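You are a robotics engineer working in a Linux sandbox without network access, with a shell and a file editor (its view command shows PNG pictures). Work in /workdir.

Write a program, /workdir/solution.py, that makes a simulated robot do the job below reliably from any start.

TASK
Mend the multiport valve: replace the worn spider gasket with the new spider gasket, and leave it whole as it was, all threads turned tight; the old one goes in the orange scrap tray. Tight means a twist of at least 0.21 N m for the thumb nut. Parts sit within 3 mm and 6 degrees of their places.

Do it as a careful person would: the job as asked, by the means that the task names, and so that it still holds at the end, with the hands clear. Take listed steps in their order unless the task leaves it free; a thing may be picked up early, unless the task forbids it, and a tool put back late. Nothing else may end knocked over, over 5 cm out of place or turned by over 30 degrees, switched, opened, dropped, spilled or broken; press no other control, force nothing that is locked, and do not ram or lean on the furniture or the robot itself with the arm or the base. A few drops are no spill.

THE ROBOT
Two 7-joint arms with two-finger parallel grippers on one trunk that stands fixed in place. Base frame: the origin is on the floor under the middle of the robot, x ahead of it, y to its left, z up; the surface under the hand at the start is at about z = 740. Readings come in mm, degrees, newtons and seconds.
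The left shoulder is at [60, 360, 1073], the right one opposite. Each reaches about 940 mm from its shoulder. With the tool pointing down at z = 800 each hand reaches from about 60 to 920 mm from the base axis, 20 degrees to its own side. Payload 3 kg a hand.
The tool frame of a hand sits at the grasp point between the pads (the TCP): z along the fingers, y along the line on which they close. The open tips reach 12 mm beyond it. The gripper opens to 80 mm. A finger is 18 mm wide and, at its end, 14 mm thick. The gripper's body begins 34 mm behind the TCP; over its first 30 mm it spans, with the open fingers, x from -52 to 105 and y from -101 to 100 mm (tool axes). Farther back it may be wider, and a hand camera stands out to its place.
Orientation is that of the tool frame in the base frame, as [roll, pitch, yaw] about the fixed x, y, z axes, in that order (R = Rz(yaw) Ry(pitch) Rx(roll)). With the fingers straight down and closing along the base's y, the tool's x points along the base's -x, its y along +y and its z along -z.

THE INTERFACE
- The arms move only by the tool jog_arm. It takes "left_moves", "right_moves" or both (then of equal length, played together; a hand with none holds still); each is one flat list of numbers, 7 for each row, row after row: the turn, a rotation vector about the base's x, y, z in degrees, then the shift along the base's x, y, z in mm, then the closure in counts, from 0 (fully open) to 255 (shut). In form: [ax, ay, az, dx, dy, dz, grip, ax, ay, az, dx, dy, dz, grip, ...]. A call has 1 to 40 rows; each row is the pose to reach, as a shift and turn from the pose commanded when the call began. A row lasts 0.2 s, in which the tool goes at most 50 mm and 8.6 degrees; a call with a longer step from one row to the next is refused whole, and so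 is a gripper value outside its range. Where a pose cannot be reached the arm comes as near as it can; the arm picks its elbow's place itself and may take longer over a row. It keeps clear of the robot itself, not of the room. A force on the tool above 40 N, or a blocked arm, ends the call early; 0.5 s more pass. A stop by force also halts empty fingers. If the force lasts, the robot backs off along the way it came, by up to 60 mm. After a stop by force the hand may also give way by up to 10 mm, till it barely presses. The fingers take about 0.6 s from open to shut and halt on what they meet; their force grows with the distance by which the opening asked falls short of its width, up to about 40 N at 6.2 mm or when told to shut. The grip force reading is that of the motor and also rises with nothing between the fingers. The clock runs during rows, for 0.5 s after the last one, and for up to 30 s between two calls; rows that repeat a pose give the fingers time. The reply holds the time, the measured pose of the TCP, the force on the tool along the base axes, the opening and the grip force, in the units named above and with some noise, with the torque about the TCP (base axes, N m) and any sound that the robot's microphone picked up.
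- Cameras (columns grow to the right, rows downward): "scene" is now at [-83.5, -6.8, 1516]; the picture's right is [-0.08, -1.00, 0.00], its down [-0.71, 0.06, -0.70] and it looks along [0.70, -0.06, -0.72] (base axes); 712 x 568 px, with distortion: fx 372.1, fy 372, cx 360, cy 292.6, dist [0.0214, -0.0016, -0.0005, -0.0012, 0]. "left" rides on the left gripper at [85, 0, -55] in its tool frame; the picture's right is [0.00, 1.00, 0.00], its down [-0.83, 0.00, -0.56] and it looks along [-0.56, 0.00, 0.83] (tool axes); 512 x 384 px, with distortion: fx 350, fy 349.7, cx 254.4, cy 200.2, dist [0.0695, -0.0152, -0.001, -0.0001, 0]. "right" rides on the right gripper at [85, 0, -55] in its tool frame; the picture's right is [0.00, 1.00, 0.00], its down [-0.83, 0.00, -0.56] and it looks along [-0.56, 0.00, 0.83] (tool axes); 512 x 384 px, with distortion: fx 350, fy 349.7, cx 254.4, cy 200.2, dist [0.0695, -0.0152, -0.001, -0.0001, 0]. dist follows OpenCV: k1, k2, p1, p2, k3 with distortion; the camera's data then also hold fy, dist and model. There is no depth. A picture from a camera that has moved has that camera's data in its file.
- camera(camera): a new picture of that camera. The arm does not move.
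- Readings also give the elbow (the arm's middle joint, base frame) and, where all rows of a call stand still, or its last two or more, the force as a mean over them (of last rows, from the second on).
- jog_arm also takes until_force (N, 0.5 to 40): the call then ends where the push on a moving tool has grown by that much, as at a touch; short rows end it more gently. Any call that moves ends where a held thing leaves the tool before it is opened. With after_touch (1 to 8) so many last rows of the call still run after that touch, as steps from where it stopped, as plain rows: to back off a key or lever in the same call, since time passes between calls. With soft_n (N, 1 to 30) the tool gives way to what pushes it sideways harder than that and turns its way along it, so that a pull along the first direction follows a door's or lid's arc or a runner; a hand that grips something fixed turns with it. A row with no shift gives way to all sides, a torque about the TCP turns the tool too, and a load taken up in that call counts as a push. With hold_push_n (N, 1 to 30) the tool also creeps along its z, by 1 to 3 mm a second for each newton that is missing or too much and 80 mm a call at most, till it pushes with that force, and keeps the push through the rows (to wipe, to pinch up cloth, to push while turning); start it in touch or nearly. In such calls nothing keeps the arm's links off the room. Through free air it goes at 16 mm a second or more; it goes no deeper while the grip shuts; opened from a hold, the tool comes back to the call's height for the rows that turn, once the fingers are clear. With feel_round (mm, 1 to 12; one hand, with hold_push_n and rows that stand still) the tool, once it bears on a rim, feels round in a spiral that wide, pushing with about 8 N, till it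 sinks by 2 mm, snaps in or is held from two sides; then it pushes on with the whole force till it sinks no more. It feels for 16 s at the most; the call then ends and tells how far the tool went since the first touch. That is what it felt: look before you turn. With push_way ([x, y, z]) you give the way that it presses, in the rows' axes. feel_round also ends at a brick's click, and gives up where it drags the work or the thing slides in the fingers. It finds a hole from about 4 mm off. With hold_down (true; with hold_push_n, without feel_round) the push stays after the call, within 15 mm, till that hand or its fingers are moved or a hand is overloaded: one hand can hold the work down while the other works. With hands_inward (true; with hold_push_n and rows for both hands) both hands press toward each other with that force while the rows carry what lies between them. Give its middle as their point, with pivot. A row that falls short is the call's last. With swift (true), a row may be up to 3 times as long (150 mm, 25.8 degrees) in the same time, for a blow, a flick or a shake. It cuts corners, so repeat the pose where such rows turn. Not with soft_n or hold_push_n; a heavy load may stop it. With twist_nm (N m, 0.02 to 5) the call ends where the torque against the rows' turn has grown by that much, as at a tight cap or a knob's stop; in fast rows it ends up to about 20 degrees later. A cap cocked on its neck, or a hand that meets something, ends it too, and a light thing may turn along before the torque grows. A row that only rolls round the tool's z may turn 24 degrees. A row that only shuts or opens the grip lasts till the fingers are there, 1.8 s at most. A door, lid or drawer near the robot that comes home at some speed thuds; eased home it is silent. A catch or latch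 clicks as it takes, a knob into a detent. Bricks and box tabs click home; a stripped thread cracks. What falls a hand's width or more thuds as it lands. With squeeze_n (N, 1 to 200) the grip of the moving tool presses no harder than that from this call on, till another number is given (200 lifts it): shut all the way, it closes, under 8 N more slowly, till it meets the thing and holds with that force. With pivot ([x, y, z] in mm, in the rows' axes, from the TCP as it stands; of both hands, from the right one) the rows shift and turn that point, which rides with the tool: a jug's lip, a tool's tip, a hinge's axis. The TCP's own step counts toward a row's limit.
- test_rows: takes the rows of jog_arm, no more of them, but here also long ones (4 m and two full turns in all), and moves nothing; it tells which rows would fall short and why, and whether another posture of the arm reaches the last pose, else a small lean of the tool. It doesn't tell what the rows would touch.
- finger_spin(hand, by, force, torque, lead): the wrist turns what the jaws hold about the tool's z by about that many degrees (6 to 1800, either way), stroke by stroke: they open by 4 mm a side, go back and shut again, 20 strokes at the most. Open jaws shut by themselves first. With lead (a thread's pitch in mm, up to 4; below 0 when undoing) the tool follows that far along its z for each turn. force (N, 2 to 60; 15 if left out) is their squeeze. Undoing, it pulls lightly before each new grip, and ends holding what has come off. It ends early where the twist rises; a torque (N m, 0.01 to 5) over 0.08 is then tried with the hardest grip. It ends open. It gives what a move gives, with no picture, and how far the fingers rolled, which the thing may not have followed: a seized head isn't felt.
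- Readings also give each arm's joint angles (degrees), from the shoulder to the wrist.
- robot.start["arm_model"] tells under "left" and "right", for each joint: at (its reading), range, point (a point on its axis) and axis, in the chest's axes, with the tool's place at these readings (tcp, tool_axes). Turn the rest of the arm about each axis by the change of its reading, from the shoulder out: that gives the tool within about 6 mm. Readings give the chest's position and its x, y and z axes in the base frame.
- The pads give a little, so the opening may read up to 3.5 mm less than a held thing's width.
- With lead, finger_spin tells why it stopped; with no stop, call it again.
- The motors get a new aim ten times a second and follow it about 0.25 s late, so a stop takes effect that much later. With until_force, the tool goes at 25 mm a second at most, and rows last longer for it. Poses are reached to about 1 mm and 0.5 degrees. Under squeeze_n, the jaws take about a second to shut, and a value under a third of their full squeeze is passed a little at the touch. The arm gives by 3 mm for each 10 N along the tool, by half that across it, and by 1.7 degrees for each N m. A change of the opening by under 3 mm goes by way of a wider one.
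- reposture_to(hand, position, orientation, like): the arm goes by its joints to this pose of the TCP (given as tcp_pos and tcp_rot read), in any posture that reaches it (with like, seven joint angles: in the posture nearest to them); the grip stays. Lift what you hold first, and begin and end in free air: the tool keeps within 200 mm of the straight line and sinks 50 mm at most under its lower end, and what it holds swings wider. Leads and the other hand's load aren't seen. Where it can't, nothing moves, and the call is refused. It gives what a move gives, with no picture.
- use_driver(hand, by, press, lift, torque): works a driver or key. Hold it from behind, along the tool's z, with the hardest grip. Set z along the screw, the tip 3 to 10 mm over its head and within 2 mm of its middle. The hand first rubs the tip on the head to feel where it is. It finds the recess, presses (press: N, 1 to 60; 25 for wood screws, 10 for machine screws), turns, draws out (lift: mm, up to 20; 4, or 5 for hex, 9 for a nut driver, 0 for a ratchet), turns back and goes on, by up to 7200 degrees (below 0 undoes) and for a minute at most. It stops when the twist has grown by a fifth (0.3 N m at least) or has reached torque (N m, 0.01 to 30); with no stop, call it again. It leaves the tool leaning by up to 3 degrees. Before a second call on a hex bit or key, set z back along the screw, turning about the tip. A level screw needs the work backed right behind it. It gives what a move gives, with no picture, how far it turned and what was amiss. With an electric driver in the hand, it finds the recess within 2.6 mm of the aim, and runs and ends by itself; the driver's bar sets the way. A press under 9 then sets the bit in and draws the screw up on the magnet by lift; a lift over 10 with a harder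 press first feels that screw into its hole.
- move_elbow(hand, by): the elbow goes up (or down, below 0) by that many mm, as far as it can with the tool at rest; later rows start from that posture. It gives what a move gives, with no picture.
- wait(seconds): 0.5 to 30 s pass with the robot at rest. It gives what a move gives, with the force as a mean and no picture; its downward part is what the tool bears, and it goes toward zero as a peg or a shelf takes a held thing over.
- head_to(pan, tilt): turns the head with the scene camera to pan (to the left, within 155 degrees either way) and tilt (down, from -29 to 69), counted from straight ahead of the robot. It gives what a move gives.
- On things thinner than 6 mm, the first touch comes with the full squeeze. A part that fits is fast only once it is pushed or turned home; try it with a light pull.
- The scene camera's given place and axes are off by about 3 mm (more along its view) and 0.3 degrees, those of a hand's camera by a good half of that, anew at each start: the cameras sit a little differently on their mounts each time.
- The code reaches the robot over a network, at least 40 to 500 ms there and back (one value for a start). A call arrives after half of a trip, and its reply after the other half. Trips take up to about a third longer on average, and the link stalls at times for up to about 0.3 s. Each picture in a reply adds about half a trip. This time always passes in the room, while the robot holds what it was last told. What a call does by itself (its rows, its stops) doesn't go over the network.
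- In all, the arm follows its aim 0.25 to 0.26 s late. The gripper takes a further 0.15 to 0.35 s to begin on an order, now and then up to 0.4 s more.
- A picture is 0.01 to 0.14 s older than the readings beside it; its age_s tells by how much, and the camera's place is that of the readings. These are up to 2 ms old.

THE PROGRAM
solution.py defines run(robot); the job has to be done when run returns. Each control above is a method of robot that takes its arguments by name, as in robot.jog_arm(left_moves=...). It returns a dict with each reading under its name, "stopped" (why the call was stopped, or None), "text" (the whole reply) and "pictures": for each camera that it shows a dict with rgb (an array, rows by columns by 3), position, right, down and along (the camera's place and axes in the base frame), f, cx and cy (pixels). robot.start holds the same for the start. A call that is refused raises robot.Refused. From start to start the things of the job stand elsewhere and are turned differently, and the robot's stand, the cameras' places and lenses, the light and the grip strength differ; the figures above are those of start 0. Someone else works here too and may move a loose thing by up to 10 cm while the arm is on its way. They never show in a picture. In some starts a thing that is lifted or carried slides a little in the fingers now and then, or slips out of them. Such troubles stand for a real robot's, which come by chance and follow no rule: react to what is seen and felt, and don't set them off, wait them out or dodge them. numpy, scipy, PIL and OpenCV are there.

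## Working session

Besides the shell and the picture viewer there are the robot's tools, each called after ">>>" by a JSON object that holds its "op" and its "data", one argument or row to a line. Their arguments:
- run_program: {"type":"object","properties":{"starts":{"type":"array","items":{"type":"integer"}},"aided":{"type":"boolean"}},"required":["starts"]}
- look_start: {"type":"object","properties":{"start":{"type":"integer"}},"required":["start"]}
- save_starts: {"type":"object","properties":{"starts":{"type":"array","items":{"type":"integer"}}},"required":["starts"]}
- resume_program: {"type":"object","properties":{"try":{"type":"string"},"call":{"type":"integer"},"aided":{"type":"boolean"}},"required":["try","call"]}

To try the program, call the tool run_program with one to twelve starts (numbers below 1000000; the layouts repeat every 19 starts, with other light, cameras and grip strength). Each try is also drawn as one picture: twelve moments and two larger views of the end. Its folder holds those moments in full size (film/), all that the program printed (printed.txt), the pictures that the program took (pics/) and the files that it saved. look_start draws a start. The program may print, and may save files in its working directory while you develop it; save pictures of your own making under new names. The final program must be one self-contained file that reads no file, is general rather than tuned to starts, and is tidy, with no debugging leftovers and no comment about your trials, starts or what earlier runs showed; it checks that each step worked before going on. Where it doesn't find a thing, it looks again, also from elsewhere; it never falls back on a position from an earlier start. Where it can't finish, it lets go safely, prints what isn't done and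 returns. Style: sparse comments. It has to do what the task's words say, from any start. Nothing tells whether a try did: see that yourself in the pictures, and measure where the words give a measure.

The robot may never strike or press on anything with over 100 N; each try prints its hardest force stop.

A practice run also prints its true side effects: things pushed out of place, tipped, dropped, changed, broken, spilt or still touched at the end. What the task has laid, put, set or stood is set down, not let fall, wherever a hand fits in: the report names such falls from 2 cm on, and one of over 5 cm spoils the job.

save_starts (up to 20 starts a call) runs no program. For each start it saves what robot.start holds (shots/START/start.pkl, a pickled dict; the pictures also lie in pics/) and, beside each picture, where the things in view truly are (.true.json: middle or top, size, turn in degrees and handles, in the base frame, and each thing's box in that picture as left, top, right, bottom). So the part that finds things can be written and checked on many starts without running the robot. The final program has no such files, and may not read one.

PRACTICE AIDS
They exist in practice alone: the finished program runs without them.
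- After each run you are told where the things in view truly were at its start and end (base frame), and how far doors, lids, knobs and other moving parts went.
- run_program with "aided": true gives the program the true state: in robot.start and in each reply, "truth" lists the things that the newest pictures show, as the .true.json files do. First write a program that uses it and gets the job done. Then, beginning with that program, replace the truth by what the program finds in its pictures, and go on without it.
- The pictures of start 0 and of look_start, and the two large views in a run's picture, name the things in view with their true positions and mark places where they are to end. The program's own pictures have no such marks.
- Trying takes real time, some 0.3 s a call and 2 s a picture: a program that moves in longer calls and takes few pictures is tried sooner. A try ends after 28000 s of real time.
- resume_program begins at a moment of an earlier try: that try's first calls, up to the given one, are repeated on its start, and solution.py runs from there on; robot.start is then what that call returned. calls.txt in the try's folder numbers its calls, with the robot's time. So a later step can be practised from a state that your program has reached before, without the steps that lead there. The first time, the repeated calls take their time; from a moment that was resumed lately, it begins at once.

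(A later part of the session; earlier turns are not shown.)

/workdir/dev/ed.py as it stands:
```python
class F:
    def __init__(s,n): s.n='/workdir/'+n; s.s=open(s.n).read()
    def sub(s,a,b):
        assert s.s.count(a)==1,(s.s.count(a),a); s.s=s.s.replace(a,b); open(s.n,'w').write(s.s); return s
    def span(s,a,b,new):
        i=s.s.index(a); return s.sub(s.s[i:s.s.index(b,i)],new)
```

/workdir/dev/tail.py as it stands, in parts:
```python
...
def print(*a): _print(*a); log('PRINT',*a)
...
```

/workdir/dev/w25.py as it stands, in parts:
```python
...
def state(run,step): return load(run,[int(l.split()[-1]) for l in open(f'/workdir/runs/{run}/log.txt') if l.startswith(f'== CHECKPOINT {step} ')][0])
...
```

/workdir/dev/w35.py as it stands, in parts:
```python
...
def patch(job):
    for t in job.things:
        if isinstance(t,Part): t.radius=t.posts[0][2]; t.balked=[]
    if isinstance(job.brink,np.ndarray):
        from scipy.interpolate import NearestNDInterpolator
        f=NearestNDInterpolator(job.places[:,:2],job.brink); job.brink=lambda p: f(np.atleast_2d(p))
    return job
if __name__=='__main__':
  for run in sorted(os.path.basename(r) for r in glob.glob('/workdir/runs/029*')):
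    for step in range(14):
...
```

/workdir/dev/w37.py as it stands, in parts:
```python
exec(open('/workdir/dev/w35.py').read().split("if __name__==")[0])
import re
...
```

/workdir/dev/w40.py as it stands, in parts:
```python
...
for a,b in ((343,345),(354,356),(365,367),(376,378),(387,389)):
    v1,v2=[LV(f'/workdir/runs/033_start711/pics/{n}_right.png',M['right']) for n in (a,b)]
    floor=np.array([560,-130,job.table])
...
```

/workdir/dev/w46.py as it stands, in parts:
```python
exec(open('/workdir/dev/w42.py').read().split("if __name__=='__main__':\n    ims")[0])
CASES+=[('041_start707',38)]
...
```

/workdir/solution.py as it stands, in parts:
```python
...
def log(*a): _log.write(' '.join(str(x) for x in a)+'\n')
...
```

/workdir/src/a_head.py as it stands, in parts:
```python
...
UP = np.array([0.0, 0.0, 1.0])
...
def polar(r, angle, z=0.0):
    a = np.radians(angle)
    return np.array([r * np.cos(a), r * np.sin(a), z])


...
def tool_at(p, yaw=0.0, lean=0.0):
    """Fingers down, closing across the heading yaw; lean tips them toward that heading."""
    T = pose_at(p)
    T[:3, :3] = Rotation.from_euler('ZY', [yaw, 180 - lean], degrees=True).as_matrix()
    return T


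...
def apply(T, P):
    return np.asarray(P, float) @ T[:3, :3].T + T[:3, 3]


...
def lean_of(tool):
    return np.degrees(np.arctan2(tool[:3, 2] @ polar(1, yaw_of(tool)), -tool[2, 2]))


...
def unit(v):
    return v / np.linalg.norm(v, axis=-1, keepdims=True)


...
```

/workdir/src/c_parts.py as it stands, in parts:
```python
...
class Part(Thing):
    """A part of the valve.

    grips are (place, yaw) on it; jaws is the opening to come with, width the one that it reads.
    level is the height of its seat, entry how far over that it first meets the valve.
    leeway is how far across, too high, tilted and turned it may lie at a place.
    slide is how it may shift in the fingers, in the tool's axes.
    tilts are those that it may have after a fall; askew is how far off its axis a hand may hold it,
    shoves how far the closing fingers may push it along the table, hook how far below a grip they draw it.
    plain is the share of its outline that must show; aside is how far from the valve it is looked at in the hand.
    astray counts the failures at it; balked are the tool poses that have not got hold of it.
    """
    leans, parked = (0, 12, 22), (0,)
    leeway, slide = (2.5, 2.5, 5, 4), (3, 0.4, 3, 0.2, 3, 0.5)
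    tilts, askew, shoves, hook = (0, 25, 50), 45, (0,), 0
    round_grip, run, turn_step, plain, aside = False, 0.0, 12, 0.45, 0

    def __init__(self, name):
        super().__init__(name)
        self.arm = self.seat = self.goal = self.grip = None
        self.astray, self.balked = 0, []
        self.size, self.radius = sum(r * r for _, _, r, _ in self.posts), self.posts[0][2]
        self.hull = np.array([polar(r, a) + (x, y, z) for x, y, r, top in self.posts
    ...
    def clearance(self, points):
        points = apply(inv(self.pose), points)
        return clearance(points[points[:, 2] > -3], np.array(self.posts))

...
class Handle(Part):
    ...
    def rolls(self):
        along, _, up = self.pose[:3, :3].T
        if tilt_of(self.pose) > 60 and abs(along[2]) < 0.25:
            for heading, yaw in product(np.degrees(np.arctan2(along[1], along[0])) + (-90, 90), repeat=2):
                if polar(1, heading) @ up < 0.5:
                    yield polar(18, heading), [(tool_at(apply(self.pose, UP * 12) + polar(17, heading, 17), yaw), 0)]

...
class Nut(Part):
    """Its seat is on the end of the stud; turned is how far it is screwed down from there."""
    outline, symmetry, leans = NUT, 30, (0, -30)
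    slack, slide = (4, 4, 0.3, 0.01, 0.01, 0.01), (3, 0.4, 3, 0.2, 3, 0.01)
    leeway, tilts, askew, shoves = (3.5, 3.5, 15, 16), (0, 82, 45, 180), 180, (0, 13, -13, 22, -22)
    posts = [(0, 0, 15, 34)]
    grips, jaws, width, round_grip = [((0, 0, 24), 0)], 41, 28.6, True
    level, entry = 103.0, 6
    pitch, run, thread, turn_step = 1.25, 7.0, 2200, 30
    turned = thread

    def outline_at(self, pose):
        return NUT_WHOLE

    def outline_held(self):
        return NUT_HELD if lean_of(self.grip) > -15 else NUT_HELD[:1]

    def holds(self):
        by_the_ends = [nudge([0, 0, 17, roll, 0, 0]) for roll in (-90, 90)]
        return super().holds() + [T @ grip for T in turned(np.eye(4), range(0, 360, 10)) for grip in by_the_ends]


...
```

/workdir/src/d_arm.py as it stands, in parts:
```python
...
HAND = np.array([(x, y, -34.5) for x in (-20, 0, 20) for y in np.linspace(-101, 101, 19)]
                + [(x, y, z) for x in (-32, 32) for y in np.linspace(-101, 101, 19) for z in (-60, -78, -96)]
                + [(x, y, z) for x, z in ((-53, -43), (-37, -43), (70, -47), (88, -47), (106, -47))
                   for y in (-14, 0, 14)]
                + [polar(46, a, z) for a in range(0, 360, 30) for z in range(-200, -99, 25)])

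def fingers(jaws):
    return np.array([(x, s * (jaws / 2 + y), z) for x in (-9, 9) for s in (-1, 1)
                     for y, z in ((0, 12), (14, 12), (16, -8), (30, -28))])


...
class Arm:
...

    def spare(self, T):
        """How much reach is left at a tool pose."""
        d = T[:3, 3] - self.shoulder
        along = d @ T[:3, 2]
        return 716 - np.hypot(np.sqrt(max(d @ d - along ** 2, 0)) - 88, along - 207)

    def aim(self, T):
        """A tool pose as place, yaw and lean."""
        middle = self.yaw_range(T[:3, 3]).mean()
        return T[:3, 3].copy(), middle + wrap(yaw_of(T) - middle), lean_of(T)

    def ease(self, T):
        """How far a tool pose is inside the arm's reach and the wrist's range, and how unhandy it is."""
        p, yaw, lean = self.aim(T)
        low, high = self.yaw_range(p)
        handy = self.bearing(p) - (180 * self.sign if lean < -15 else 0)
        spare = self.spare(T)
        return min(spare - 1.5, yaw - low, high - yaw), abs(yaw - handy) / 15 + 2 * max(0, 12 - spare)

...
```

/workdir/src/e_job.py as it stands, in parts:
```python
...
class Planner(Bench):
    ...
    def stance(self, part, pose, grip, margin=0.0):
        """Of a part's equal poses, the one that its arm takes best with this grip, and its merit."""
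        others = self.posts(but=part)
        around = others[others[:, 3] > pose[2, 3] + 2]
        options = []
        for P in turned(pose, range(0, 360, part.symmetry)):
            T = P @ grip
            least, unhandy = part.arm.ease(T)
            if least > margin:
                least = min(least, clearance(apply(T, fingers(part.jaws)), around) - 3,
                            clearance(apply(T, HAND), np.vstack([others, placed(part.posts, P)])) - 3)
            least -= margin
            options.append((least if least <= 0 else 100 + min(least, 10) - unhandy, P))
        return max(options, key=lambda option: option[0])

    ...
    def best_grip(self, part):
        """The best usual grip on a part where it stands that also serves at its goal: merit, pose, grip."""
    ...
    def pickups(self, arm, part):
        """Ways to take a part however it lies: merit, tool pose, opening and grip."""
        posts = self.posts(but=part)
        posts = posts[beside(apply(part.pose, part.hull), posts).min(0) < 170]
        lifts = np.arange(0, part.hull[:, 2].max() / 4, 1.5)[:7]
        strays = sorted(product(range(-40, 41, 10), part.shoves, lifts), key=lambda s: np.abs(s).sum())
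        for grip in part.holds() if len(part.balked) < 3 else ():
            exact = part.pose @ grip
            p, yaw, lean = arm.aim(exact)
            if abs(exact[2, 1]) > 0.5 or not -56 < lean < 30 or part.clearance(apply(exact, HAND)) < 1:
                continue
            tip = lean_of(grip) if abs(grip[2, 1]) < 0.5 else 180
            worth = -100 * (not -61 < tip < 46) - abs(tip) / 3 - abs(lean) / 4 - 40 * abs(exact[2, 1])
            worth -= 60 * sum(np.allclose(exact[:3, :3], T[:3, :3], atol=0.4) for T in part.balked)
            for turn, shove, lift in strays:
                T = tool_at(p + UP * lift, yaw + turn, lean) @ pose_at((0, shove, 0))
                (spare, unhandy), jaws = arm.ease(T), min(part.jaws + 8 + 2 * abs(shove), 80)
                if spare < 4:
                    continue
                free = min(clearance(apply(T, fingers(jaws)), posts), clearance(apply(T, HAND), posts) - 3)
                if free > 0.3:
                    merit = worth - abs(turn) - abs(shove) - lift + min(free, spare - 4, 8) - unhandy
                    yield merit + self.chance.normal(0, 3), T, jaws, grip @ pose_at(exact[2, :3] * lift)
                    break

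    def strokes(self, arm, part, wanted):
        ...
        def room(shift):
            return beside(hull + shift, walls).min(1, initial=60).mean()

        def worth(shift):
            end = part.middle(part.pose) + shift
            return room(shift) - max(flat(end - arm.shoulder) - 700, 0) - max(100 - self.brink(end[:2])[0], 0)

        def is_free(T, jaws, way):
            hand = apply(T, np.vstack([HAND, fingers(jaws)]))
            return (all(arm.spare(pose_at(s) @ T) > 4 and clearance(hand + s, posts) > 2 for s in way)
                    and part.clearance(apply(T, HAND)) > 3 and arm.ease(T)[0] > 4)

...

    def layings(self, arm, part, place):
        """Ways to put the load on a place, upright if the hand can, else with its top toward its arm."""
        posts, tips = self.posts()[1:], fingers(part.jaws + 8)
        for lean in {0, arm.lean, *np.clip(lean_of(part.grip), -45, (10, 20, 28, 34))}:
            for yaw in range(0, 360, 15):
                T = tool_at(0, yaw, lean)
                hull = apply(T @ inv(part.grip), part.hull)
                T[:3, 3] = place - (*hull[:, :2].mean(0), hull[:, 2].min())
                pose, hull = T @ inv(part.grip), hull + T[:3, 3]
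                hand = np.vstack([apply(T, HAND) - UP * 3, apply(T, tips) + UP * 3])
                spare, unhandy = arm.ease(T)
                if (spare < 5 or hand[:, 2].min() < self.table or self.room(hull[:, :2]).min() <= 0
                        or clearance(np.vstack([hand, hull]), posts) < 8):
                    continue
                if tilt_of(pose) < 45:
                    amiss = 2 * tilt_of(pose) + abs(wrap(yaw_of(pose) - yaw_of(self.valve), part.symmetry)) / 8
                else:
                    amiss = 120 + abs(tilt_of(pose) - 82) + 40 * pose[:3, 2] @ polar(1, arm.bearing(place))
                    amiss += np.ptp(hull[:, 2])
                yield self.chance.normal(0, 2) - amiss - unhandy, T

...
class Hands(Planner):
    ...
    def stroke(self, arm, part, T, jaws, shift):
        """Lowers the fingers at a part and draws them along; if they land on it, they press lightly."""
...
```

```bash
cd /workdir && cp old/solution_033.py solution.py; cat > dev/ev2.sh <<'E'
#!/bin/bash
grep "MISHAP\|FUMBLE\|-- found\|option [a-z]* (\|RECOV\|^== stroke\|^== pick_up\|^== lay${2:+\|$2}" /workdir/runs/$1/log.txt | sed 's/np.float64//g;s/array//g;s/\.[0-9]*\(e-[0-9]*\)\?//g;s/  */ /g;s/ axis.*dyaw/ dyaw/;s/-- found [a-z0-9 ]*\[[^]]*\]/F/;s/-- option//;s/[][(),]//g;s/  */ /g' | paste -s -d' ' | sed 's/ F /\nF /g;s/\*\* /\n** /g'| cut -c1-170
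E
chmod +x dev/ev2.sh; dev/ev2.sh 043_start711 | head -52; echo; dev/ev2.sh 043_start715 "spot new" | cut -c1-200 | head -40
```

```text
** FUMBLE handle 132 -50
F yaw -69 tilt 179 dyaw 0 true 794 -170 752 yaw -70 tilt 180  right -161 793 -169 755 -69 -9 53 171 == pick_up handle == lay  right -212 699 -540 755 30 -9 False
F yaw 30 tilt 179 dyaw 0 true 699 -542 752 yaw 30 tilt 180  right 57 677 -574 769 -59 7 0 9 -15 0  == stroke handle
F yaw -97 tilt 89 dyaw -31 true 706 -554 752 yaw -66 tilt 90  right 57 680 -583 771 -66 7 0 7 -16 0  == stroke handle
F yaw -105 tilt 88 dyaw -36 true 710 -555 752 yaw -69 tilt 90  right 57 682 -583 772 -69 7 0 6 -16 0  == stroke handle
F yaw -114 tilt 88 dyaw -43 true 711 -556 752 yaw -71 tilt 90  right 57 682 -583 771 -70 7 0 5 -16 0  == stroke handle
F yaw -112 tilt 88 dyaw -35 true 714 -556 752 yaw -77 tilt 90  right 56 683 -579 772 -76 7 0 4 -17 0  == stroke handle !! MISHAP in rescue the handle cannot be stood up
F yaw -119 tilt 88 dyaw -39 true 716 -557 752 yaw -80 tilt 90  right 56 684 -580 770 -79 7 0 3 -17 0  == stroke handle
F yaw -107 tilt 89 dyaw -26 true 718 -559 752 yaw -81 tilt 90  right 56 685 -580 771 -81 7 0 2 -17 0  == stroke handle
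F yaw -106 tilt 89 dyaw -23 true 719 -560 752 yaw -83 tilt 90  right 56 686 -580 771 -82 7 0 2 -17 0  == stroke handle
F yaw -100 tilt 89 dyaw -15 true 720 -560 752 yaw -85 tilt 90  right 56 686 -580 770 -84 7 0 1 -17 0  == stroke handle
F yaw -95 tilt 89 dyaw -8 true 721 -560 752 yaw -87 tilt 90  right 55 686 -578 771 -87 7 0 0 -17 0  == stroke handle
F yaw -109 tilt 89 dyaw -17 true 722 -560 752 yaw 268 tilt 90  right 55 685 -575 770 -91 7 0 -0 -17 0  == stroke handle !! MISHAP in rescue the handle cannot be stood up
F yaw -114 tilt 89 dyaw -20 true 723 -562 752 yaw 266 tilt 90  right 55 686 -575 771 -93 7 0 -1 -17 0  == stroke handle
F yaw -104 tilt 89 dyaw -9 true 724 -565 752 yaw 265 tilt 90  right 55 687 -578 770 -94 7 0 -1 -17 0  == stroke handle
F yaw -130 tilt 89 dyaw -33 true 726 -568 752 yaw 263 tilt 90  right 53 688 -579 770 -97 7 0 -2 -17 0  == stroke handle
F yaw -131 tilt 89 dyaw -30 true 728 -569 752 yaw 259 tilt 90  right 52 689 -578 771 -100 7 0 -3 -17 0  == stroke handle
F yaw -89 tilt 90 dyaw 14 true 730 -570 752 yaw 256 tilt 90  right 51 690 -577 771 -104 7 0 -4 -17 0  == stroke handle
F yaw -124 tilt 89 dyaw -16 true 731 -571 752 yaw 252 tilt 90  right 50 691 -576 771 -107 7 0 -5 -17 0  == stroke handle !! MISHAP in rescue the handle cannot be stood up
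F yaw 155 tilt 0 dyaw 0 true 727 -586 752 yaw 155 tilt 0 PRINT RECOVERED handle 0 227 
** FUMBLE handle 121 -82
F yaw -153 tilt 163 dyaw 0 true 648 -336 770 yaw 206 tilt 164  right -146 618 -350 763 26 -10 53 153 == pick_up handle == lay  right -225 679 -546 764 150 -10 False
F yaw -29 tilt 179 dyaw -0 true 652 -531 752 yaw -29 tilt 180  right 55 628 -498 770 60 7 0 8 15 0  == stroke handle
F yaw 150 tilt 3 dyaw -179 true 653 -530 752 yaw -30 tilt 180  right -1 683 -546 753 -29 2 53 7 == pick_up handle == lay  right 35 677 -561 754 164 7 False
F yaw 165 tilt 178 dyaw -0 true 711 -570 752 yaw 165 tilt 180  right 54 740 -595 771 -105 7 0 -4 -17 0  == stroke handle
F yaw -72 tilt 89 dyaw 27 true 707 -585 752 yaw 260 tilt 90  right 55 740 -607 771 -99 7 0 -3 -17 0  == stroke handle
F yaw -42 tilt 87 dyaw 55 true 705 -586 752 yaw 262 tilt 90  right 55 738 -606 771 -97 7 0 -2 -17 0  == stroke handle !! MISHAP in rescue the handle cannot be stood up
F yaw -0 tilt 0 dyaw 0 true 702 -599 752 yaw -1 tilt 0 PRINT RECOVERED handle 1 107 
** FUMBLE handle 100 -87
F yaw -177 tilt 89 dyaw 88 true 539 -156 750 yaw 94 tilt 90  right -2 507 -179 768 101 7 0 3 -17 0  == stroke handle
F yaw 8 tilt 91 dyaw -71 true 541 -161 750 yaw 80 tilt 90  right 0 507 -182 768 98 7 0 2 -17 0  == stroke handle
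F yaw 12 tilt 91 dyaw -86 true 541 -168 750 yaw 99 tilt 90  right 2 507 -187 768 94 7 0 1 -17 0  == stroke handle
F yaw -10 tilt 91 dyaw -86 true 542 -173 750 yaw 76 tilt 90  right 2 506 -191 768 92 7 0 0 -17 0  == stroke handle
F yaw 14 tilt 91 dyaw -56 true 542 -176 750 yaw 71 tilt 90  right 3 506 -192 767 89 7 0 -0 -18 0  == stroke handle
F yaw -14 tilt 91 dyaw -86 true 542 -179 750 yaw 72 tilt 90  right 1 505 -194 769 87 7 0 -0 -17 0  == stroke handle !! MISHAP in rescue the handle cannot be stood up
F yaw -28 tilt 90 dyaw -99 true 540 -182 750 yaw 71 tilt 90  right -1 502 -196 769 86 7 0 -1 -17 0  == stroke handle
F yaw -11 tilt 91 dyaw -78 true 541 -184 750 yaw 67 tilt 90  right -1 502 -196 768 83 7 0 -2 -17 0  == stroke handle
F yaw -14 tilt 91 dyaw -96 true 539 -183 750 yaw 82 tilt 90  right -2 501 -196 768 85 7 0 -1 -17 0  == stroke handle
F yaw -1 tilt 91 dyaw -65 true 540 -186 750 yaw 64 tilt 90  right -3 501 -197 768 81 7 0 -2 -17 0  == stroke handle
F yaw -2 tilt 91 dyaw -78 true 540 -187 750 yaw 76 tilt 90  right -2 501 -198 768 82 7 0 -2 -17 0  == stroke handle
F yaw -13 tilt 91 dyaw -76 true 538 -182 750 yaw 63 tilt 90  right -4 500 -191 768 79 7 0 -3 -17 0  == stroke handle !! MISHAP in rescue the handle cannot be stood up
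F yaw -11 tilt 91 dyaw -74 true 538 -188 750 yaw 63 tilt 90  right -6 498 -196 768 77 7 0 -4 -17 0  == stroke handle
F yaw -1 tilt 91 dyaw -81 true 537 -192 750 yaw 80 tilt 90  right -7 498 -196 767 73 7 0 -5 -17 0  == stroke handle
F yaw -24 tilt 91 dyaw -110 true 536 -194 750 yaw 86 tilt 90  right -9 496 -197 769 70 7 0 -5 -17 0  == stroke handle
F yaw -6 tilt 91 dyaw -71 true 537 -191 750 yaw 65 tilt 90  right -8 497 -192 767 68 7 0 -6 -16 0  == stroke handle
F yaw -28 tilt 91 dyaw -114 true 534 -195 750 yaw 86 tilt 90  right -11 495 -196 768 66 7 0 -7 -16 0  == stroke handle
F yaw -13 tilt 92 dyaw -85 true 535 -195 750 yaw 72 tilt 90  right -11 495 -195 767 66 7 0 -7 -16 0  == stroke handle !! MISHAP in rescue the handle cannot be stood up
F yaw 152 tilt 82 dyaw 1 true 535 -197 752 yaw 151 tilt 82  right -11 495 -196 770 64 7 0 -7 -16 0  == stroke handle
F yaw -32 tilt 91 dyaw -89 true 535 -193 750 yaw 57 tilt 90  right -10 495 -193 768 67 7 0 -7 -16 0  == stroke handle
F yaw -18 tilt 91 dyaw -90 true 536 -192 750 yaw 72 tilt 90  right -9 496 -194 768 69 7 0 -6 -16 0  == stroke handle
F yaw -23 tilt 91 dyaw -94 true 534 -193 750 yaw 71 tilt 90  right -11 494 -195 768 68 7 0 -6 -16 0  == stroke handle

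-- spot new gasket 782 -326 760 yaw 10 tilt 0 q 0 0 0 0 
** FUMBLE handle 138 -68
F yaw 20 tilt 1 dyaw -0 true 798 -201 752 yaw 21 tilt 0 -- spot new gasket 782 -326 760 yaw 10 tilt 0 q 0 0 0 0  right 32 793 -200 764 96 7 0 -51 -18 0  == stroke handle
F yaw 20 tilt 1 dyaw -0 true 747 -219 752 yaw 21 tilt 0 -- spot new gasket 782 -326 760 yaw 10 tilt 0 q 0 0 0 0  right -19 713 -231 759 30 7 53 7 == pick_up handle == lay
F yaw 0 tilt 1 dyaw 0 true 732 -559 752 yaw 0 tilt 0 -- spot new gasket 776 -316 760 yaw 10 tilt 0 q 0 0 0 0 PRINT RECOVERED handle 0 45 
** FUMBLE handle 150 -81
F yaw 9 tilt 1 dyaw -0 true 769 -214 752 yaw 10 tilt 0 -- spot new gasket 776 -316 760 yaw 10 tilt 0 q 0 0 0 0  right 44 765 -217 764 59 7 0 -55 0 0 == stroke handle
F yaw 9 tilt 0 dyaw -0 true 715 -214 752 yaw 10 tilt 0 -- spot new gasket 776 -316 760 yaw 10 tilt 0 q 0 0 0 0  right 6 681 -219 754 9 7 53 7 == pick_up handle == lay  ri
F yaw -0 tilt 2 dyaw -0 true 750 -581 752 yaw 0 tilt 0 PRINT RECOVERED handle 1 44 
** FUMBLE handle 131 -81
F yaw 2 tilt 2 dyaw 0 true 767 -194 752 yaw 2 tilt 0 -- spot new gasket 776 -316 760 yaw 9 tilt 0 q 0 0 0 0   right -52 733 -196 756 42 18 53 18 == pick_up handle !! MISH
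F yaw 21 tilt 1 dyaw -0 true 767 -203 752 yaw 22 tilt 0 -- spot new gasket 777 -316 760 yaw 9 tilt 0 q 0 0 0 0  right -60 768 -203 759 61 18 53 18 == pick_up handle !! MI
F yaw 22 tilt 1 dyaw 0 true 767 -203 752 yaw 22 tilt 0 -- spot new gasket 777 -316 760 yaw 10 tilt 0 q 0 0 0 0  right -116 768 -203 759 62 18 53 18 == pick_up handle !! M
F yaw 23 tilt 1 dyaw 0 true 767 -202 752 yaw 23 tilt 0 -- spot new gasket 776 -316 760 yaw 9 tilt 0 q 0 0 0 0  right -177 768 -202 759 63 18 53 18 == pick_up handle !! MI
F yaw 33 tilt 0 dyaw -0 true 764 -226 752 yaw 34 tilt 0 -- spot new gasket 782 -334 760 yaw 14 tilt 0 q 0 0 0 0  right -43 736 -244 759 73 7 53 7 == pick_up handle == lay
F yaw -0 tilt 1 dyaw -0 true 738 -590 752 yaw 0 tilt 0 PRINT RECOVERED handle 2 95 
** FUMBLE handle 116 -88
F yaw -161 tilt 0 dyaw 0 true 796 -295 752 yaw 198 tilt 0 -- spot new gasket None q 0 0 0 0  right -34 829 -284 759 48 7 53 7 == pick_up handle == lay  right 20 741 -603 
F yaw 75 tilt 2 dyaw 0 true 750 -571 752 yaw 75 tilt 0 -- spot new gasket None q 0 0 0 0 !! MISHAP in reach_for the fingers have landed on something at the handle
F yaw 75 tilt 1 dyaw 0 true 750 -571 752 yaw 75 tilt 0 -- spot new gasket None q 0 0 0 0 !! MISHAP in reach_for the fingers have landed on something at the handle
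F yaw 75 tilt 1 dyaw 0 true 750 -571 752 yaw 75 tilt 0 -- spot new gasket None q 0 0 0 0  right -2 750 -570 755 75 -0 53 7 == pick_up handle == lay  right 47 751 -570 754
F yaw -15 tilt 1 dyaw 0 true 749 -571 752 yaw -15 tilt 0 -- spot new gasket None q 0 0 0 0 PRINT RECOVERED handle 3 77 
** FUMBLE handle 102 -69
F yaw 121 tilt 89 dyaw -36 true 823 -274 752 yaw 158 tilt 90 -- spot new gasket None q 0 0 0 0  right -188 824 -273 759 48 1 53 180 == pick_up handle == lay  right -89 75
F yaw -25 tilt 88 dyaw -39 true 751 -568 752 yaw 14 tilt 90  right 20 777 -599 770 14 7 0 17 4 0  == stroke handle
F yaw -82 tilt 2 dyaw 0 true 764 -566 752 yaw -83 tilt 0 PRINT RECOVERED handle 4 41 
** FUMBLE handle 138 -89
F yaw 6 tilt 1 dyaw 0 true 747 -203 752 yaw 6 tilt 0 -- spot new gasket None q 0 0 0 0  right -19 713 -207 756 16 18 53 18 == pick_up handle == lay  right 30 706 -600 756
F yaw -0 tilt 1 dyaw -0 true 740 -601 752 yaw 0 tilt 0 PRINT RECOVERED handle 5 30 == lay  right 47 786 -600 754 7 7 False
```

```bash
cd /workdir && grep -A9 "^== stroke" runs/043_start711/log.txt | sed -n '12,43p' | cut -c1-170; python3 - <<'E'
import json
last=None
for l in open('/workdir/runs/043_start715/truth.txt'):
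    d=json.loads(l)
    for o in d['truth']:
        if 'new spider' in o['name'] and 'centre' in o:
            if last is None or max(abs(a-b) for a,b in zip(last,o['centre']))>3: print(d['n'],o['centre'],'prev seen',seen if last else None)
            last=o['centre']; seen=d['n']
E
grep -n "FUMBLE" -A2 runs/043_start715/log.txt | grep "#" | cut -c1-150
```

```text
== stroke handle
#72 220.9 jog right_m=13 p[679.6 -583.7 791.4] r[179.9 -0.4 114.0] F[-0.3 0.6 -0.1] Mz-0.03 w0.1 g28.5 J[-22 42 3] j7 47.5
#73 221.9 jog right_m=2 p[681.3 -583.0 791.5] r[-179.9 0.1 113.5] F[1.3 0.0 -0.4] Mz-0.03 w0.1 g28.5 J[-22 42 2] j7 48.4
#74 222.9 jog right_m=2 p[680.1 -583.0 790.4] r[-179.9 0.1 114.0] F[0.8 -0.4 -0.1] Mz0.03 w0.1 g28.8 J[-22 42 2] j7 48.0
#75 225.2 jog right_m=10,until_f=3 p[680.5 -583.9 778.3] r[-179.9 0.1 114.0] F[0.6 -0.1 0.9] Mz0.03 w0.1 g28.4 J[-22 44 2] j7 47.9
     >> stopped in row 8 (right hand): the force on the tool changed by as much as was asked; the commanded pose now lies on the row's line, as far along as the tool got
#76 228.5 jog right_m=14,hold_pu=6,push_wa=[0, 0, -1] p[688.6 -599.7 760.4] r[179.9 0.2 114.0] F[-0.1 -0.7 0.6] Mz0.0 w0.1 g29.0 J[-23 48 2] j7 46.6
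#77 230.1 jog right_m=4 p[687.9 -599.8 790.3] r[179.9 0.2 114.0] F[0.5 -0.9 -0.7] Mz0.0 w0.1 g28.5 J[-23 44 2] j7 46.5
== find handle
#78 239.5 jog right_m=40 p[662.3 -573.6 1029.3] r[179.8 -30.1 -19.3] F[0.3 -1.2 -1.1] Mz0.05 w80.3 g0.0 J[-69 13 48] j7 -161.3
--
== stroke handle
#84 258.2 jog right_m=13 p[681.5 -583.3 790.7] r[180.0 -0.1 110.9] F[0.0 0.7 0.5] Mz0.02 w0.2 g26.6 J[-23 42 3] j7 51.5
#85 259.2 jog right_m=2 p[682.4 -583.5 791.6] r[180.0 -0.1 110.3] F[1.4 0.0 -0.5] Mz-0.01 w0.2 g26.6 J[-23 42 3] j7 52.0
#86 261.7 jog right_m=10,until_f=3 p[682.4 -583.5 778.2] r[180.0 -0.1 110.3] F[-0.2 -0.1 0.3] Mz-0.02 w0.2 g26.1 J[-23 44 3] j7 52.0
     >> stopped in row 10 (right hand): the force on the tool changed by as much as was asked; the commanded pose now lies on the row's line, as far along as the tool got
#87 265.1 jog right_m=14,hold_pu=6,push_wa=[0, 0, -1] p[688.2 -599.5 759.6] r[180.0 -0.1 110.4] F[-1.0 -0.8 0.2] Mz0.03 w0.2 g26.5 J[-23 48 3] j7 50.7
#88 266.5 jog right_m=4 p[688.5 -599.3 791.2] r[180.0 -0.2 110.3] F[0.6 0.0 -0.3] Mz0.0 w0.2 g27.0 J[-23 44 3] j7 50.5
== find handle
#89 275.8 jog right_m=40 p[664.8 -574.1 1029.0] r[-179.9 -29.7 -19.4] F[-0.1 -0.5 -0.6] Mz-0.02 w79.9 g0.2 J[-71 14 51] j7 -160.5
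#90 276.8 jog right_m=2 p[665.1 -573.8 1029.4] r[-179.9 -29.7 -19.4] F[-0.1 0.7 0.3] Mz0.01 w79.9 g0.0 J[-71 14 51] j7 -160.4
--
== stroke handle
#95 293.9 jog right_m=13 p[682.4 -583.7 791.6] r[-179.9 0.0 109.5] F[0.3 1.1 0.2] Mz-0.01 w0.0 g26.5 J[-24 42 4] j7 53.7
#96 294.9 jog right_m=2 p[683.2 -583.9 791.6] r[179.7 0.2 109.1] F[-0.3 -0.4 -0.7] Mz-0.01 w0.0 g26.8 J[-24 42 4] j7 53.9
#97 295.8 jog right_m=2 p[683.0 -583.7 790.1] r[-179.9 0.0 109.5] F[0.0 0.3 0.1] Mz-0.02 w0.0 g26.5 J[-24 42 4] j7 53.7
#98 298.1 jog right_m=10,until_f=3 p[683.2 -583.2 778.5] r[-179.9 0.0 109.5] F[0.1 -0.6 0.9] Mz0.01 w0.0 g26.4 J[-23 44 4] j7 53.7
     >> stopped in row 8 (right hand): the force on the tool changed by as much as was asked; the commanded pose now lies on the row's line, as far along as the tool got
#99 301.4 jog right_m=14,hold_pu=6,push_wa=[0, 0, -1] p[690.0 -599.9 758.9] r[-179.9 0.0 109.5] F[0.4 0.5 -0.4] Mz0.02 w0.0 g27.2 J[-24 48 4] j7 52.4
#100 302.8 jog right_m=4 p[689.7 -600.4 791.3] r[-179.9 0.0 109.5] F[0.5 1.0 -0.1] Mz-0.03 w0.0 g26.7 J[-24 44 4] j7 52.1
== find handle
#101 312.3 jog right_m=40 p[664.2 -572.8 1029.8] r[-179.8 -30.0 -19.9] F[0.6 -0.2 -1.2] Mz0.0 w79.7 g0.0 J[-73 15 53] j7 -157.9
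4 [783.0, -326.0, 763.0] prev seen None
69 [777.0, -316.0, 763.0] prev seen 55
198 [783.0, -334.0, 763.0] prev seen 184
218 [867.0, -498.0, 763.0] prev seen 202
45-#35 80.1 jog right_m=2 p[831.2 -188.6 921.1] r[179.9 0.0 -159.2] F[0.2 0.4 -0.2] Mz0.01 w45.4 g0.0 J[9 58 7] j7 -6.0
154-#84 273.3 jog right_m=2 p[803.7 -208.0 921.8] r[-179.9 -0.1 -170.1] F[-0.5 0.7 -0.2] Mz-0.01 w45.7 g0.1 J[6 48 8] j7 4.8
262-#132 460.7 jog right_m=2 p[803.6 -192.8 921.2] r[180.0 -0.1 -177.1] F[0.3 0.0 0.6] Mz0.02 w45.7 g0.1 J[7 49 9] j7 13.2
488-#231 828.1 jog right_m=2 p[784.2 -177.2 922.3] r[179.9 -0.1 -172.3] F[0.0 -0.1 0.1] Mz-0.02 w45.6 g0.0 J[0 47 20] j7 14.1
667-#312 1084.8 jog right_m=2 p[818.5 -154.4 919.4] r[-179.6 -0.1 -156.2] F[0.0 0.0 0.1] Mz-0.03 w45.6 g0.1 J[4 58 23] j7 -1.2
766-#357 1233.9 jog right_m=2 p[782.5 -199.3 921.7] r[179.9 -0.1 -173.1] F[0.3 -0.6 0.6] Mz0.02 w45.7 g0.1 J[-4 46 23] j7 14.7
```

```bash
cd /workdir && grep -B3 "MISHAP.*met something" runs/043_start710/log.txt | cut -c1-200 | head -24; grep -B5 -A1 "passed its limit" runs/043_start709/log.txt | cut -c1-200; dev/ev2.sh 043_start710 | head -24 | cut -c1-150
```

```text
== pick_up thumb nut 1
#529 1639.0 jog left_mo=36 p[901.8 183.3 803.8] r[-179.9 -42.5 23.9] F[0.5 0.6 -0.4] Mz-0.01 w49.2 g0.1 J[-1 75 29] j7 -95.6
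     >> the left forearm leant on something, up to 20 N | hardest press of base, trunk or arm so far: 45 N | stopped in row 36 (left hand): the arm was blocked (forearm on someth
!! MISHAP in pick_up the left hand has met something on its way
--
== pick_up thumb nut 1
#549 1701.7 jog left_mo=37 p[901.7 183.0 803.4] r[180.0 -38.4 23.1] F[-0.3 -0.6 -0.8] Mz-0.02 w48.9 g0.1 J[2 74 24] j7 -103.2
     >> the left forearm leant on something, up to 20 N | hardest press of base, trunk or arm so far: 45 N | stopped in row 37 (left hand): the arm was blocked (forearm on someth
!! MISHAP in pick_up the left hand has met something on its way
--
== pick_up thumb nut 1
#567 1767.9 jog left_mo=35 p[887.7 181.9 809.1] r[179.6 -38.9 31.3] F[-0.5 0.4 0.2] Mz0.0 w49.0 g0.1 J[5 70 18] j7 -93.6
     >> the left forearm leant on something, up to 43 N | hardest press of base, trunk or arm so far: 45 N | stopped in row 34 (left hand): the arm was blocked (forearm on someth
!! MISHAP in pick_up the left hand has met something on its way
--
== pick_up thumb nut 1
#575 1798.3 jog left_mo=35 p[887.7 183.2 802.1] r[179.8 -37.8 27.1] F[-0.6 -0.1 0.1] Mz0.0 w48.9 g0.0 J[4 70 19] j7 -97.5
     >> the left forearm leant on something, up to 31 N | hardest press of base, trunk or arm so far: 45 N | stopped in row 35 (left hand): the arm was blocked (forearm on someth
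!! MISHAP in pick_up the left hand has met something on its way
#244 711.4 jog left_mo=21,until_f=5 p[617.0 149.3 786.6] r[-179.5 17.0 141.4] F[0.1 0.5 1.0] Mz0.01 w25.7 g0.0 J[-18 41 32] j7 18.7
#245 712.9 jog left_mo=2 p[619.9 151.8 788.8] r[-179.0 17.3 142.5] F[5.6 4.1 3.3] Mz0.43 w7.6 g38.2 J[-19 41 33] j7 18.6
#246 714.7 jog left_mo=8,until_f=15 p[620.2 154.0 798.6] r[-178.6 16.2 142.9] F[4.3 -0.1 -0.1] Mz0.13 w6.5 g38.3 J[-21 40 35] j7 16.2
     >> stopped in row 6 (left hand): the force on the tool changed by as much as was asked; the commanded pose now lies on the row's line, as far along as the tool got
#247 717.2 jog left_mo=9,soft_n=2 p[617.2 156.2 801.0] r[-176.5 10.9 144.6] F[2.8 0.8 -3.1] Mz0.09 w6.4 g37.6 J[-24 41 39] j7 11.7
     >> stopped in row 9 (left hand): the force on the tool passed its limit at 46 N (the readings are from after the stop); the commanded pose is now the measured one
#248 718.4 jog left_mo=8,until_f=5 p[618.2 156.0 800.5] r[-178.4 11.5 144.7] F[0.7 1.5 0.5] Mz0.03 w6.2 g38.1 J[-21 40 37] j7 14.6

** FUMBLE thumb nut 1 128 89
F yaw 18 tilt 178 dyaw 6 true 824 200 757 yaw -78 tilt 180  left -160 824 198 753 -11 1 49 -180 == pick_up thumb nut 1 == lay  left -190 718 271 760 -
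F yaw -127 tilt 179 dyaw -10 true 709 290 757 yaw 213 tilt 180  left -158 708 289 753 -37 0 49 180 == pick_up thumb nut 1 !! MISHAP in pick_up the fin
F yaw -37 tilt 167 dyaw -10 true 657 267 757 yaw 213 tilt 180  left -164 659 265 753 -8 2 49 171 == pick_up thumb nut 1 == lay  left -190 718 228 764 
F yaw 7 tilt 176 dyaw -9 true 708 223 757 yaw 77 tilt 180  left -161 707 221 753 -112 0 49 -180 == pick_up thumb nut 1 == lay  left -191 758 272 759 -
F yaw 140 tilt 179 dyaw -10 true 751 291 757 yaw 151 tilt 180  left -157 751 290 753 -39 0 49 180 == pick_up thumb nut 1 == lay  left -202 708 258 758
F yaw 164 tilt 177 dyaw 3 true 704 255 757 yaw 41 tilt 180  left -155 703 254 753 -15 -6 49 171 == pick_up thumb nut 1 == lay  left -188 706 269 758 -
F yaw -165 tilt 167 dyaw 5 true 689 267 757 yaw 249 tilt 180  left -165 691 265 753 -14 3 49 171 == pick_up thumb nut 1 == lay  left -182 678 258 764 
F yaw 22 tilt 32 dyaw 9 true 664 252 757 yaw 103 tilt 180 !! MISHAP in rescue the hands cannot get at the thumb nut 1
F yaw 172 tilt 179 dyaw 9 true 664 252 757 yaw 103 tilt 180  left -158 663 251 755 -187 -18 49 162 == pick_up thumb nut 1 == lay  left -177 718 269 76
F yaw 15 tilt 178 dyaw -0 true 691 271 757 yaw 106 tilt 180  left -159 690 270 754 -164 -18 49 162 == pick_up thumb nut 1 == lay  left -178 678 258 76
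F yaw -179 tilt 179 dyaw -6 true 659 251 757 yaw 97 tilt 180  left -159 659 250 752 -29 0 49 180 == pick_up thumb nut 1 == lay  left -204 747 257 757 
F yaw 138 tilt 177 dyaw -6 true 735 254 757 yaw -35 tilt 180  left -157 734 252 756 -191 -38 49 144 == pick_up thumb nut 1 == lay  left -151 717 247 7
F yaw -162 tilt 70 dyaw -14 true 737 255 753 yaw 32 tilt 74  left -37 731 251 756 48 25 49 -45 == pick_up thumb nut 1 == lay  left 26 688 258 764 -165
F yaw -30 tilt 0 dyaw 2 true 686 270 757 yaw 207 tilt 0 PRINT RECOVERED thumb nut 1 0 311 
** FUMBLE thumb nut 1 127 111
F yaw -142 tilt 1 dyaw -11 true 683 158 757 yaw 259 tilt 0  left -29 694 165 764 -52 27 75 27 == pick_up thumb nut 1 == lay  left 28 709 239 764 -30 2
F yaw -135 tilt 1 dyaw 0 true 708 239 757 yaw -76 tilt 0 PRINT RECOVERED thumb nut 1 1 30 
** FUMBLE thumb nut 1 112 112
F yaw -121 tilt 72 dyaw -7 true 879 320 753 yaw 246 tilt 74  left -30 876 313 756 -121 -45 49 27 == pick_up thumb nut 1 == lay  left 23 758 259 764 -3
F yaw -45 tilt 1 dyaw -1 true 760 258 757 yaw -14 tilt 0 PRINT RECOVERED thumb nut 1 2 40 
** FUMBLE thumb nut 1 111 121
F yaw -160 tilt 87 dyaw 12 true 911 283 754 yaw 37 tilt 90  left -31 905 278 756 -142 -42 49 45 == pick_up thumb nut 1 == lay  left 0 779 259 767 -30 
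```

```bash
cd /workdir && sed -n '/^#202 /,/^#218 /p' runs/043_start715/log.txt | grep -v "pair\|sight\|lies" | cut -c1-190; ls runs/043_start715/pics/*right.png | sed 's#.*/##;s/_right.png//' | tr '\n' ' '; echo;  grep "cam camera=right" runs/043_start715/log.txt | cut -d' ' -f1 | tr '\n' ' '
```

```text
#202 749.4 cam camera=right
-- spot new gasket [ 782.98 -334.64  760.59] yaw 14.9 tilt 0.2 q [0.98 0.23 0.22 0.22]
-- option right None
-- option left None
#203 test_rows every row is in reach
-- option right (-43, (array([ 736.32, -244.49,  759.29]), np.float64(73.93622672740102), np.float64(7.0167092985348775e-15)), (53,), np.float64(7.016709298534876e-15))
== pick_up handle
#204 754.8 jog right_m=15 p[735.0 -243.8 785.3] r[-180.0 0.0 -105.9] F[0.4 0.3 -0.7] Mz-0.02 w53.1 g0.0 J[-13 50 26] j7 -47.6
#205 755.8 jog right_m=2 p[736.9 -244.5 786.5] r[-180.0 0.0 -105.9] F[0.7 1.1 0.5] Mz-0.03 w53.1 g0.1 J[-13 51 26] j7 -47.9
#206 757.8 jog right_m=7,until_f=5 p[736.9 -242.6 759.9] r[-180.0 0.0 -105.9] F[-0.1 0.1 0.5] Mz0.04 w53.1 g0.0 J[-12 54 26] j7 -46.6
#207 759.8 jog right_m=2 p[739.2 -247.5 760.1] r[-179.7 -0.2 -107.4] F[4.5 -6.8 1.0] Mz-0.73 w29.1 g38.1 J[-12 54 26] j7 -45.6
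#208 761.4 jog right_m=5,until_f=15 p[736.5 -251.0 780.8] r[-180.0 -0.9 -107.7] F[2.0 -10.5 -3.4] Mz-0.82 w28.0 g35.0 J[-13 51 26] j7 -45.6
== lay
#209 test_rows every row is in reach
-- option right (32, (array([ 696.37, -560.55,  759.29]), np.float64(7.105427357601002e-15), np.float64(7.016709298534876e-15)), (), False)
#210 770.3 jog right_m=30 p[693.6 -559.8 786.9] r[-180.0 0.6 179.7] F[-0.6 -0.3 3.4] Mz-0.02 w20.3 g39.2 J[-29 44 13] j7 -8.7
#211 771.5 jog right_m=20,until_f=3.5 p[694.9 -560.5 786.6] r[-180.0 0.8 179.7] F[-0.1 0.4 1.0] Mz-0.04 w20.3 g39.1 J[-29 44 13] j7 -8.7
#212 test_rows every row is in reach
-- option right (45, (array([ 706.37, -590.55,  759.29]), np.float64(7.105427357601002e-15), np.float64(7.016709298534876e-15)), (), False)
#213 775.2 jog right_m=6 p[708.8 -586.9 787.5] r[179.9 -0.3 -179.7] F[-0.5 1.3 5.1] Mz0.08 w20.3 g38.8 J[-30 48 12] j7 -11.7
#214 778.9 jog right_m=20,until_f=3.5 p[708.4 -590.2 760.5] r[-180.0 -0.5 -179.9] F[0.6 0.2 0.8] Mz0.0 w20.3 g38.8 J[-30 51 12] j7 -11.5
#215 780.4 jog right_m=2 p[707.5 -590.1 759.8] r[-180.0 -1.0 -179.9] F[0.1 0.6 0.0] Mz0.02 w40.3 g0.0 J[-29 51 11] j7 -11.5
#216 781.6 jog right_m=3 p[707.2 -590.7 787.3] r[-180.0 -1.0 -179.9] F[-0.1 -0.7 0.8] Mz0.0 w40.3 g0.1 J[-30 48 12] j7 -11.9
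== find handle
#217 789.8 jog right_m=34 p[759.0 -584.0 1030.9] r[179.8 -30.5 -17.6] F[-0.4 0.2 -0.1] Mz0.01 w80.2 g0.2 J[-58 31 44] j7 -154.5
#218 789.8 cam camera=right
000 008 010 013 015 018 035 051 054 056 067 070 072 088 091 093 095 097 110 113 115 125 128 130 145 148 150 152 164 167 169 184 187 189 198 201 203 212 215 217 231 234 236 253 255 257 259 271 273 275 291 293 295 298 300 305 307 309 311 313 321 323 325 338 340 342 344 346 356 359 361 376 378 386 388 390 392 403 406 408 421 423 425 427 
#6 #8 #10 #12 #14 #27 #39 #41 #43 #51 #53 #55 #69 #71 #73 #75 #77 #88 #90 #92 #101 #103 #105 #119 #121 #123 #125 #136 #138 #140 #154 #156 #158 #167 #169 #171 #180 #182 #184 #198 #200 #202 #218 #220 #222 #224 #235 #237 #239 #254 #256 #258 #260 #262 #267 #269 #271 #273 #275 #282 #284 #286 #298 #300 #302 #304 #306 #316 #318 #320 #335 #337 #344 #346 #348 #350 #361 #363 #365 #378 #380 #382 #384 
```

```bash
cd /workdir && python3 - <<'E'
import sys; sys.path.insert(0,'dev')
from ed import F
f=F('src/c_parts.py')
f.sub('''                if polar(1, heading) @ up < 0.5:
                    yield polar(18, heading), [(tool_at(apply(self.pose, UP * 12) + polar(17, heading, 17), yaw), 0)]''',
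'''                for aside, length in ((14, 23), (15.5, 21), (16.5, 19)) if polar(1, heading) @ up < 0.5 else ():
                    edge = apply(self.pose, UP * 12) + polar(aside, heading, 17)
                    yield polar(length, heading), [(tool_at(edge, yaw), 0)]''')
f.sub("    tilts, askew, shoves, hook = (0, 25, 50), 45, (0,), 0","    tilts, askew, twists, shoves, hook = (0, 25, 50), 45, (0, 12, -12), (0,), 0")
f.sub("    shoves how far the closing fingers may push it along the table, hook how far below a grip they draw it.",
"    twists and shoves how far the closing fingers may move it, hook how far below a grip they draw it.")
f.sub("    leeway, tilts, askew, shoves = (3.5, 3.5, 15, 16), (0, 82, 45, 180), 180, (0, 13, -13, 22, -22)",
"    leeway, tilts, askew = (3.5, 3.5, 15, 16), (0, 82, 45, 180), 180\n    twists, shoves = range(-40, 41, 10), (0, 13, -13, 22, -22)")
f=F('src/d_arm.py')
f.span("    def spare(self, T):","    def aim(self",'''    def wrist(self, T):
        d = T[:3, 3] - self.shoulder
        return T[:3, 3] - 207 * T[:3, 2] - 88 * unit(d - d @ T[:3, 2] * T[:3, 2])

    def body(self, T):
        """Points on the hand and under the wrist at a tool pose."""
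        return np.vstack([apply(T, HAND), self.wrist(T) + WRIST])

    def spare(self, T):
        """How much reach is left at a tool pose."""
        return 716 - np.linalg.norm(self.wrist(T) - self.shoulder)

''')
f.sub('''

def fingers(jaws):''','''WRIST = np.array([polar(r, a, z) for r, z in ((35, -66), (70, -60), (100, -40)) for a in range(0, 360, 20)])


def fingers(jaws):''')
f=F('src/e_job.py')
f.sub("product(range(-40, 41, 10), part.shoves, lifts)","product(part.twists, part.shoves, lifts)")
f.sub("clearance(apply(T, HAND), np.vstack([others","clearance(part.arm.body(T), np.vstack([others")
f.sub("clearance(apply(T, HAND), posts) - 3)","clearance(arm.body(T), posts) - 3)")
f.sub("hand = apply(T, np.vstack([HAND, fingers(jaws)]))","hand = np.vstack([arm.body(T), apply(T, fingers(jaws))])")
f.sub("np.vstack([apply(T, HAND) - UP * 3,","np.vstack([arm.body(T) - UP * 3,")
f.span("        options = []\n        for shift, hands","    def layings",'''        options, ranked = [], [(worth(shift) + self.chance.normal(0, 3), shift, hands) for shift, hands in wanted]
        for merit, shift, hands in sorted(ranked, key=lambda stroke: -stroke[0]):
            way = np.linspace(0, shift, 5)
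            if len(options) < 30 and min(map(room, way)) > min(room(0) - 1, 25):
                options += [(merit - abs(lean_of(T)) / 4 - jaws / 10 - arm.ease(T)[1], T, jaws, shift)
                            for T, jaws in islice((hand for hand in hands if is_free(*hand, way)), 15)]
        return options

''')
f.sub('''            worth = -100 * (not -61 < tip < 46) - abs(tip) / 3 - abs(lean) / 4 - 40 * abs(exact[2, 1])
            worth -= 60 *''','''            worth = -100 * (not -61 < tip < 46) - abs(tip) / 3 - max(abs(tip) - 120, 0)
            worth -= abs(lean) / 4 + 40 * abs(exact[2, 1])
            worth -= 60 *''')
E
sed -n 5,16p src/d_arm.py
cat > dev/w49.py <<'E'
exec(open('/workdir/dev/w35.py').read().split("if __name__==")[0])
W0=WRIST; n=0
for run in sorted(os.path.basename(r) for r in glob.glob('/workdir/runs/029*')+glob.glob('/workdir/runs/032*')):
    for step in range(14):
        try: job=patch(state(run,step))
        except Exception: continue
        part=job.steps[0][1]; r=[]
        if step>6: part.goal=part.seat
        for WRIST in (W0[:0],W0):
            m,P,g=job.best_grip(part); r.append((round(m,1),round(lean_of(g))))
        n+=1
        if r[0]!=r[1]: print(run,step,part.name,r)
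print(n)
E
python3 dev/w49.py; timeout 400 python3 dev/w46.py | cut -c1-150 | head -28
```

```text
HAND = np.array([(x, y, -34.5) for x in (-20, 0, 20) for y in np.linspace(-101, 101, 19)]
                + [(x, y, z) for x in (-32, 32) for y in np.linspace(-101, 101, 19) for z in (-60, -78, -96)]
                + [(x, y, z) for x, z in ((-53, -43), (-37, -43), (70, -47), (88, -47), (106, -47))
                   for y in (-14, 0, 14)]
                + [polar(46, a, z) for a in range(0, 360, 30) for z in range(-200, -99, 25)])
WRIST = np.array([polar(r, a, z) for r, z in ((35, -66), (70, -60), (100, -40)) for a in range(0, 360, 20)])


def fingers(jaws):
    return np.array([(x, s * (jaws / 2 + y), z) for x in (-9, 9) for s in (-1, 1)
                     for y, z in ((0, 12), (14, 12), (16, -8), (30, -28))])

336
026_start22 handle [684.7 216.5 756. ]
  D left 0 18.7 s []
  D right 0 5.6 s []
026_start32 thumb nut 1 [ 915.6 -143.1  751.9]
  D left 0 0.3 s []
  D right 0 0.5 s []
027_start129 thumb nut 3 [ 815.8 -352.2  756.8]
  D left 0 0.9 s []
  D right 0 6.4 s []
028_start306 worn gasket [743.2  32.9 780.8]
  P left 8 0.1 s [(-18, array([ 751.1,   63.2,  769.6, -108.3,   18. ]), 26, -18)]
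  D left 30 1.5 s [(-10, array([780. ,  20.8, 776. , -96. ,  22. ]), 0, array([-9.6, 54.2,  0. ]))]
  D right 37 9.5 s [(-71, array([709.2,  72.1, 787.6,  96. ,   0. ]), 0, array([ 27.5, -47.6,   0. ]))]
028_start311 thumb nut 3 [847.7 -79.6 754.5]
  D left 0 0.6 s []
  P right 1 3.6 s [(-307, array([832.5, -95.5, 759. , 136.4, -24.6]), 80, 179)]
  D right 15 2.2 s [(-51, array([ 850.5, -120.4,  765.6,   -0. ,   22. ]), 80, array([-42.1, -35.4,   0. ]))]
032_start614 handle [705.  166.6 749.5]
  D left 30 4.3 s [(48, array([ 740.9,  161.1,  757.6, -108. ,   22. ]), 0, array([ 9.6, 54.2,  0. ]))]
  D right 0 11.8 s []
041_start707 thumb nut 1 [ 915.3 -204.9  753.3]
  D left 0 0.4 s []
  D right 0 0.9 s []
040_start707 new gasket [ 824.  -215.3  787.4]
  D left 0 3.6 s []
  P right 16 0.1 s [(-28, array([ 832.5, -242.5,  770.2,  -70. ,  -11.1]), 26, 36)]
  D right 40 3.0 s [(-13, array([ 830.9, -254.3,  783.9,  -36. ,    0. ]), 80, array([-42.1, -35.4,   0. ]))]
040_start708 new gasket [737.8 -64.7 794.9]
```

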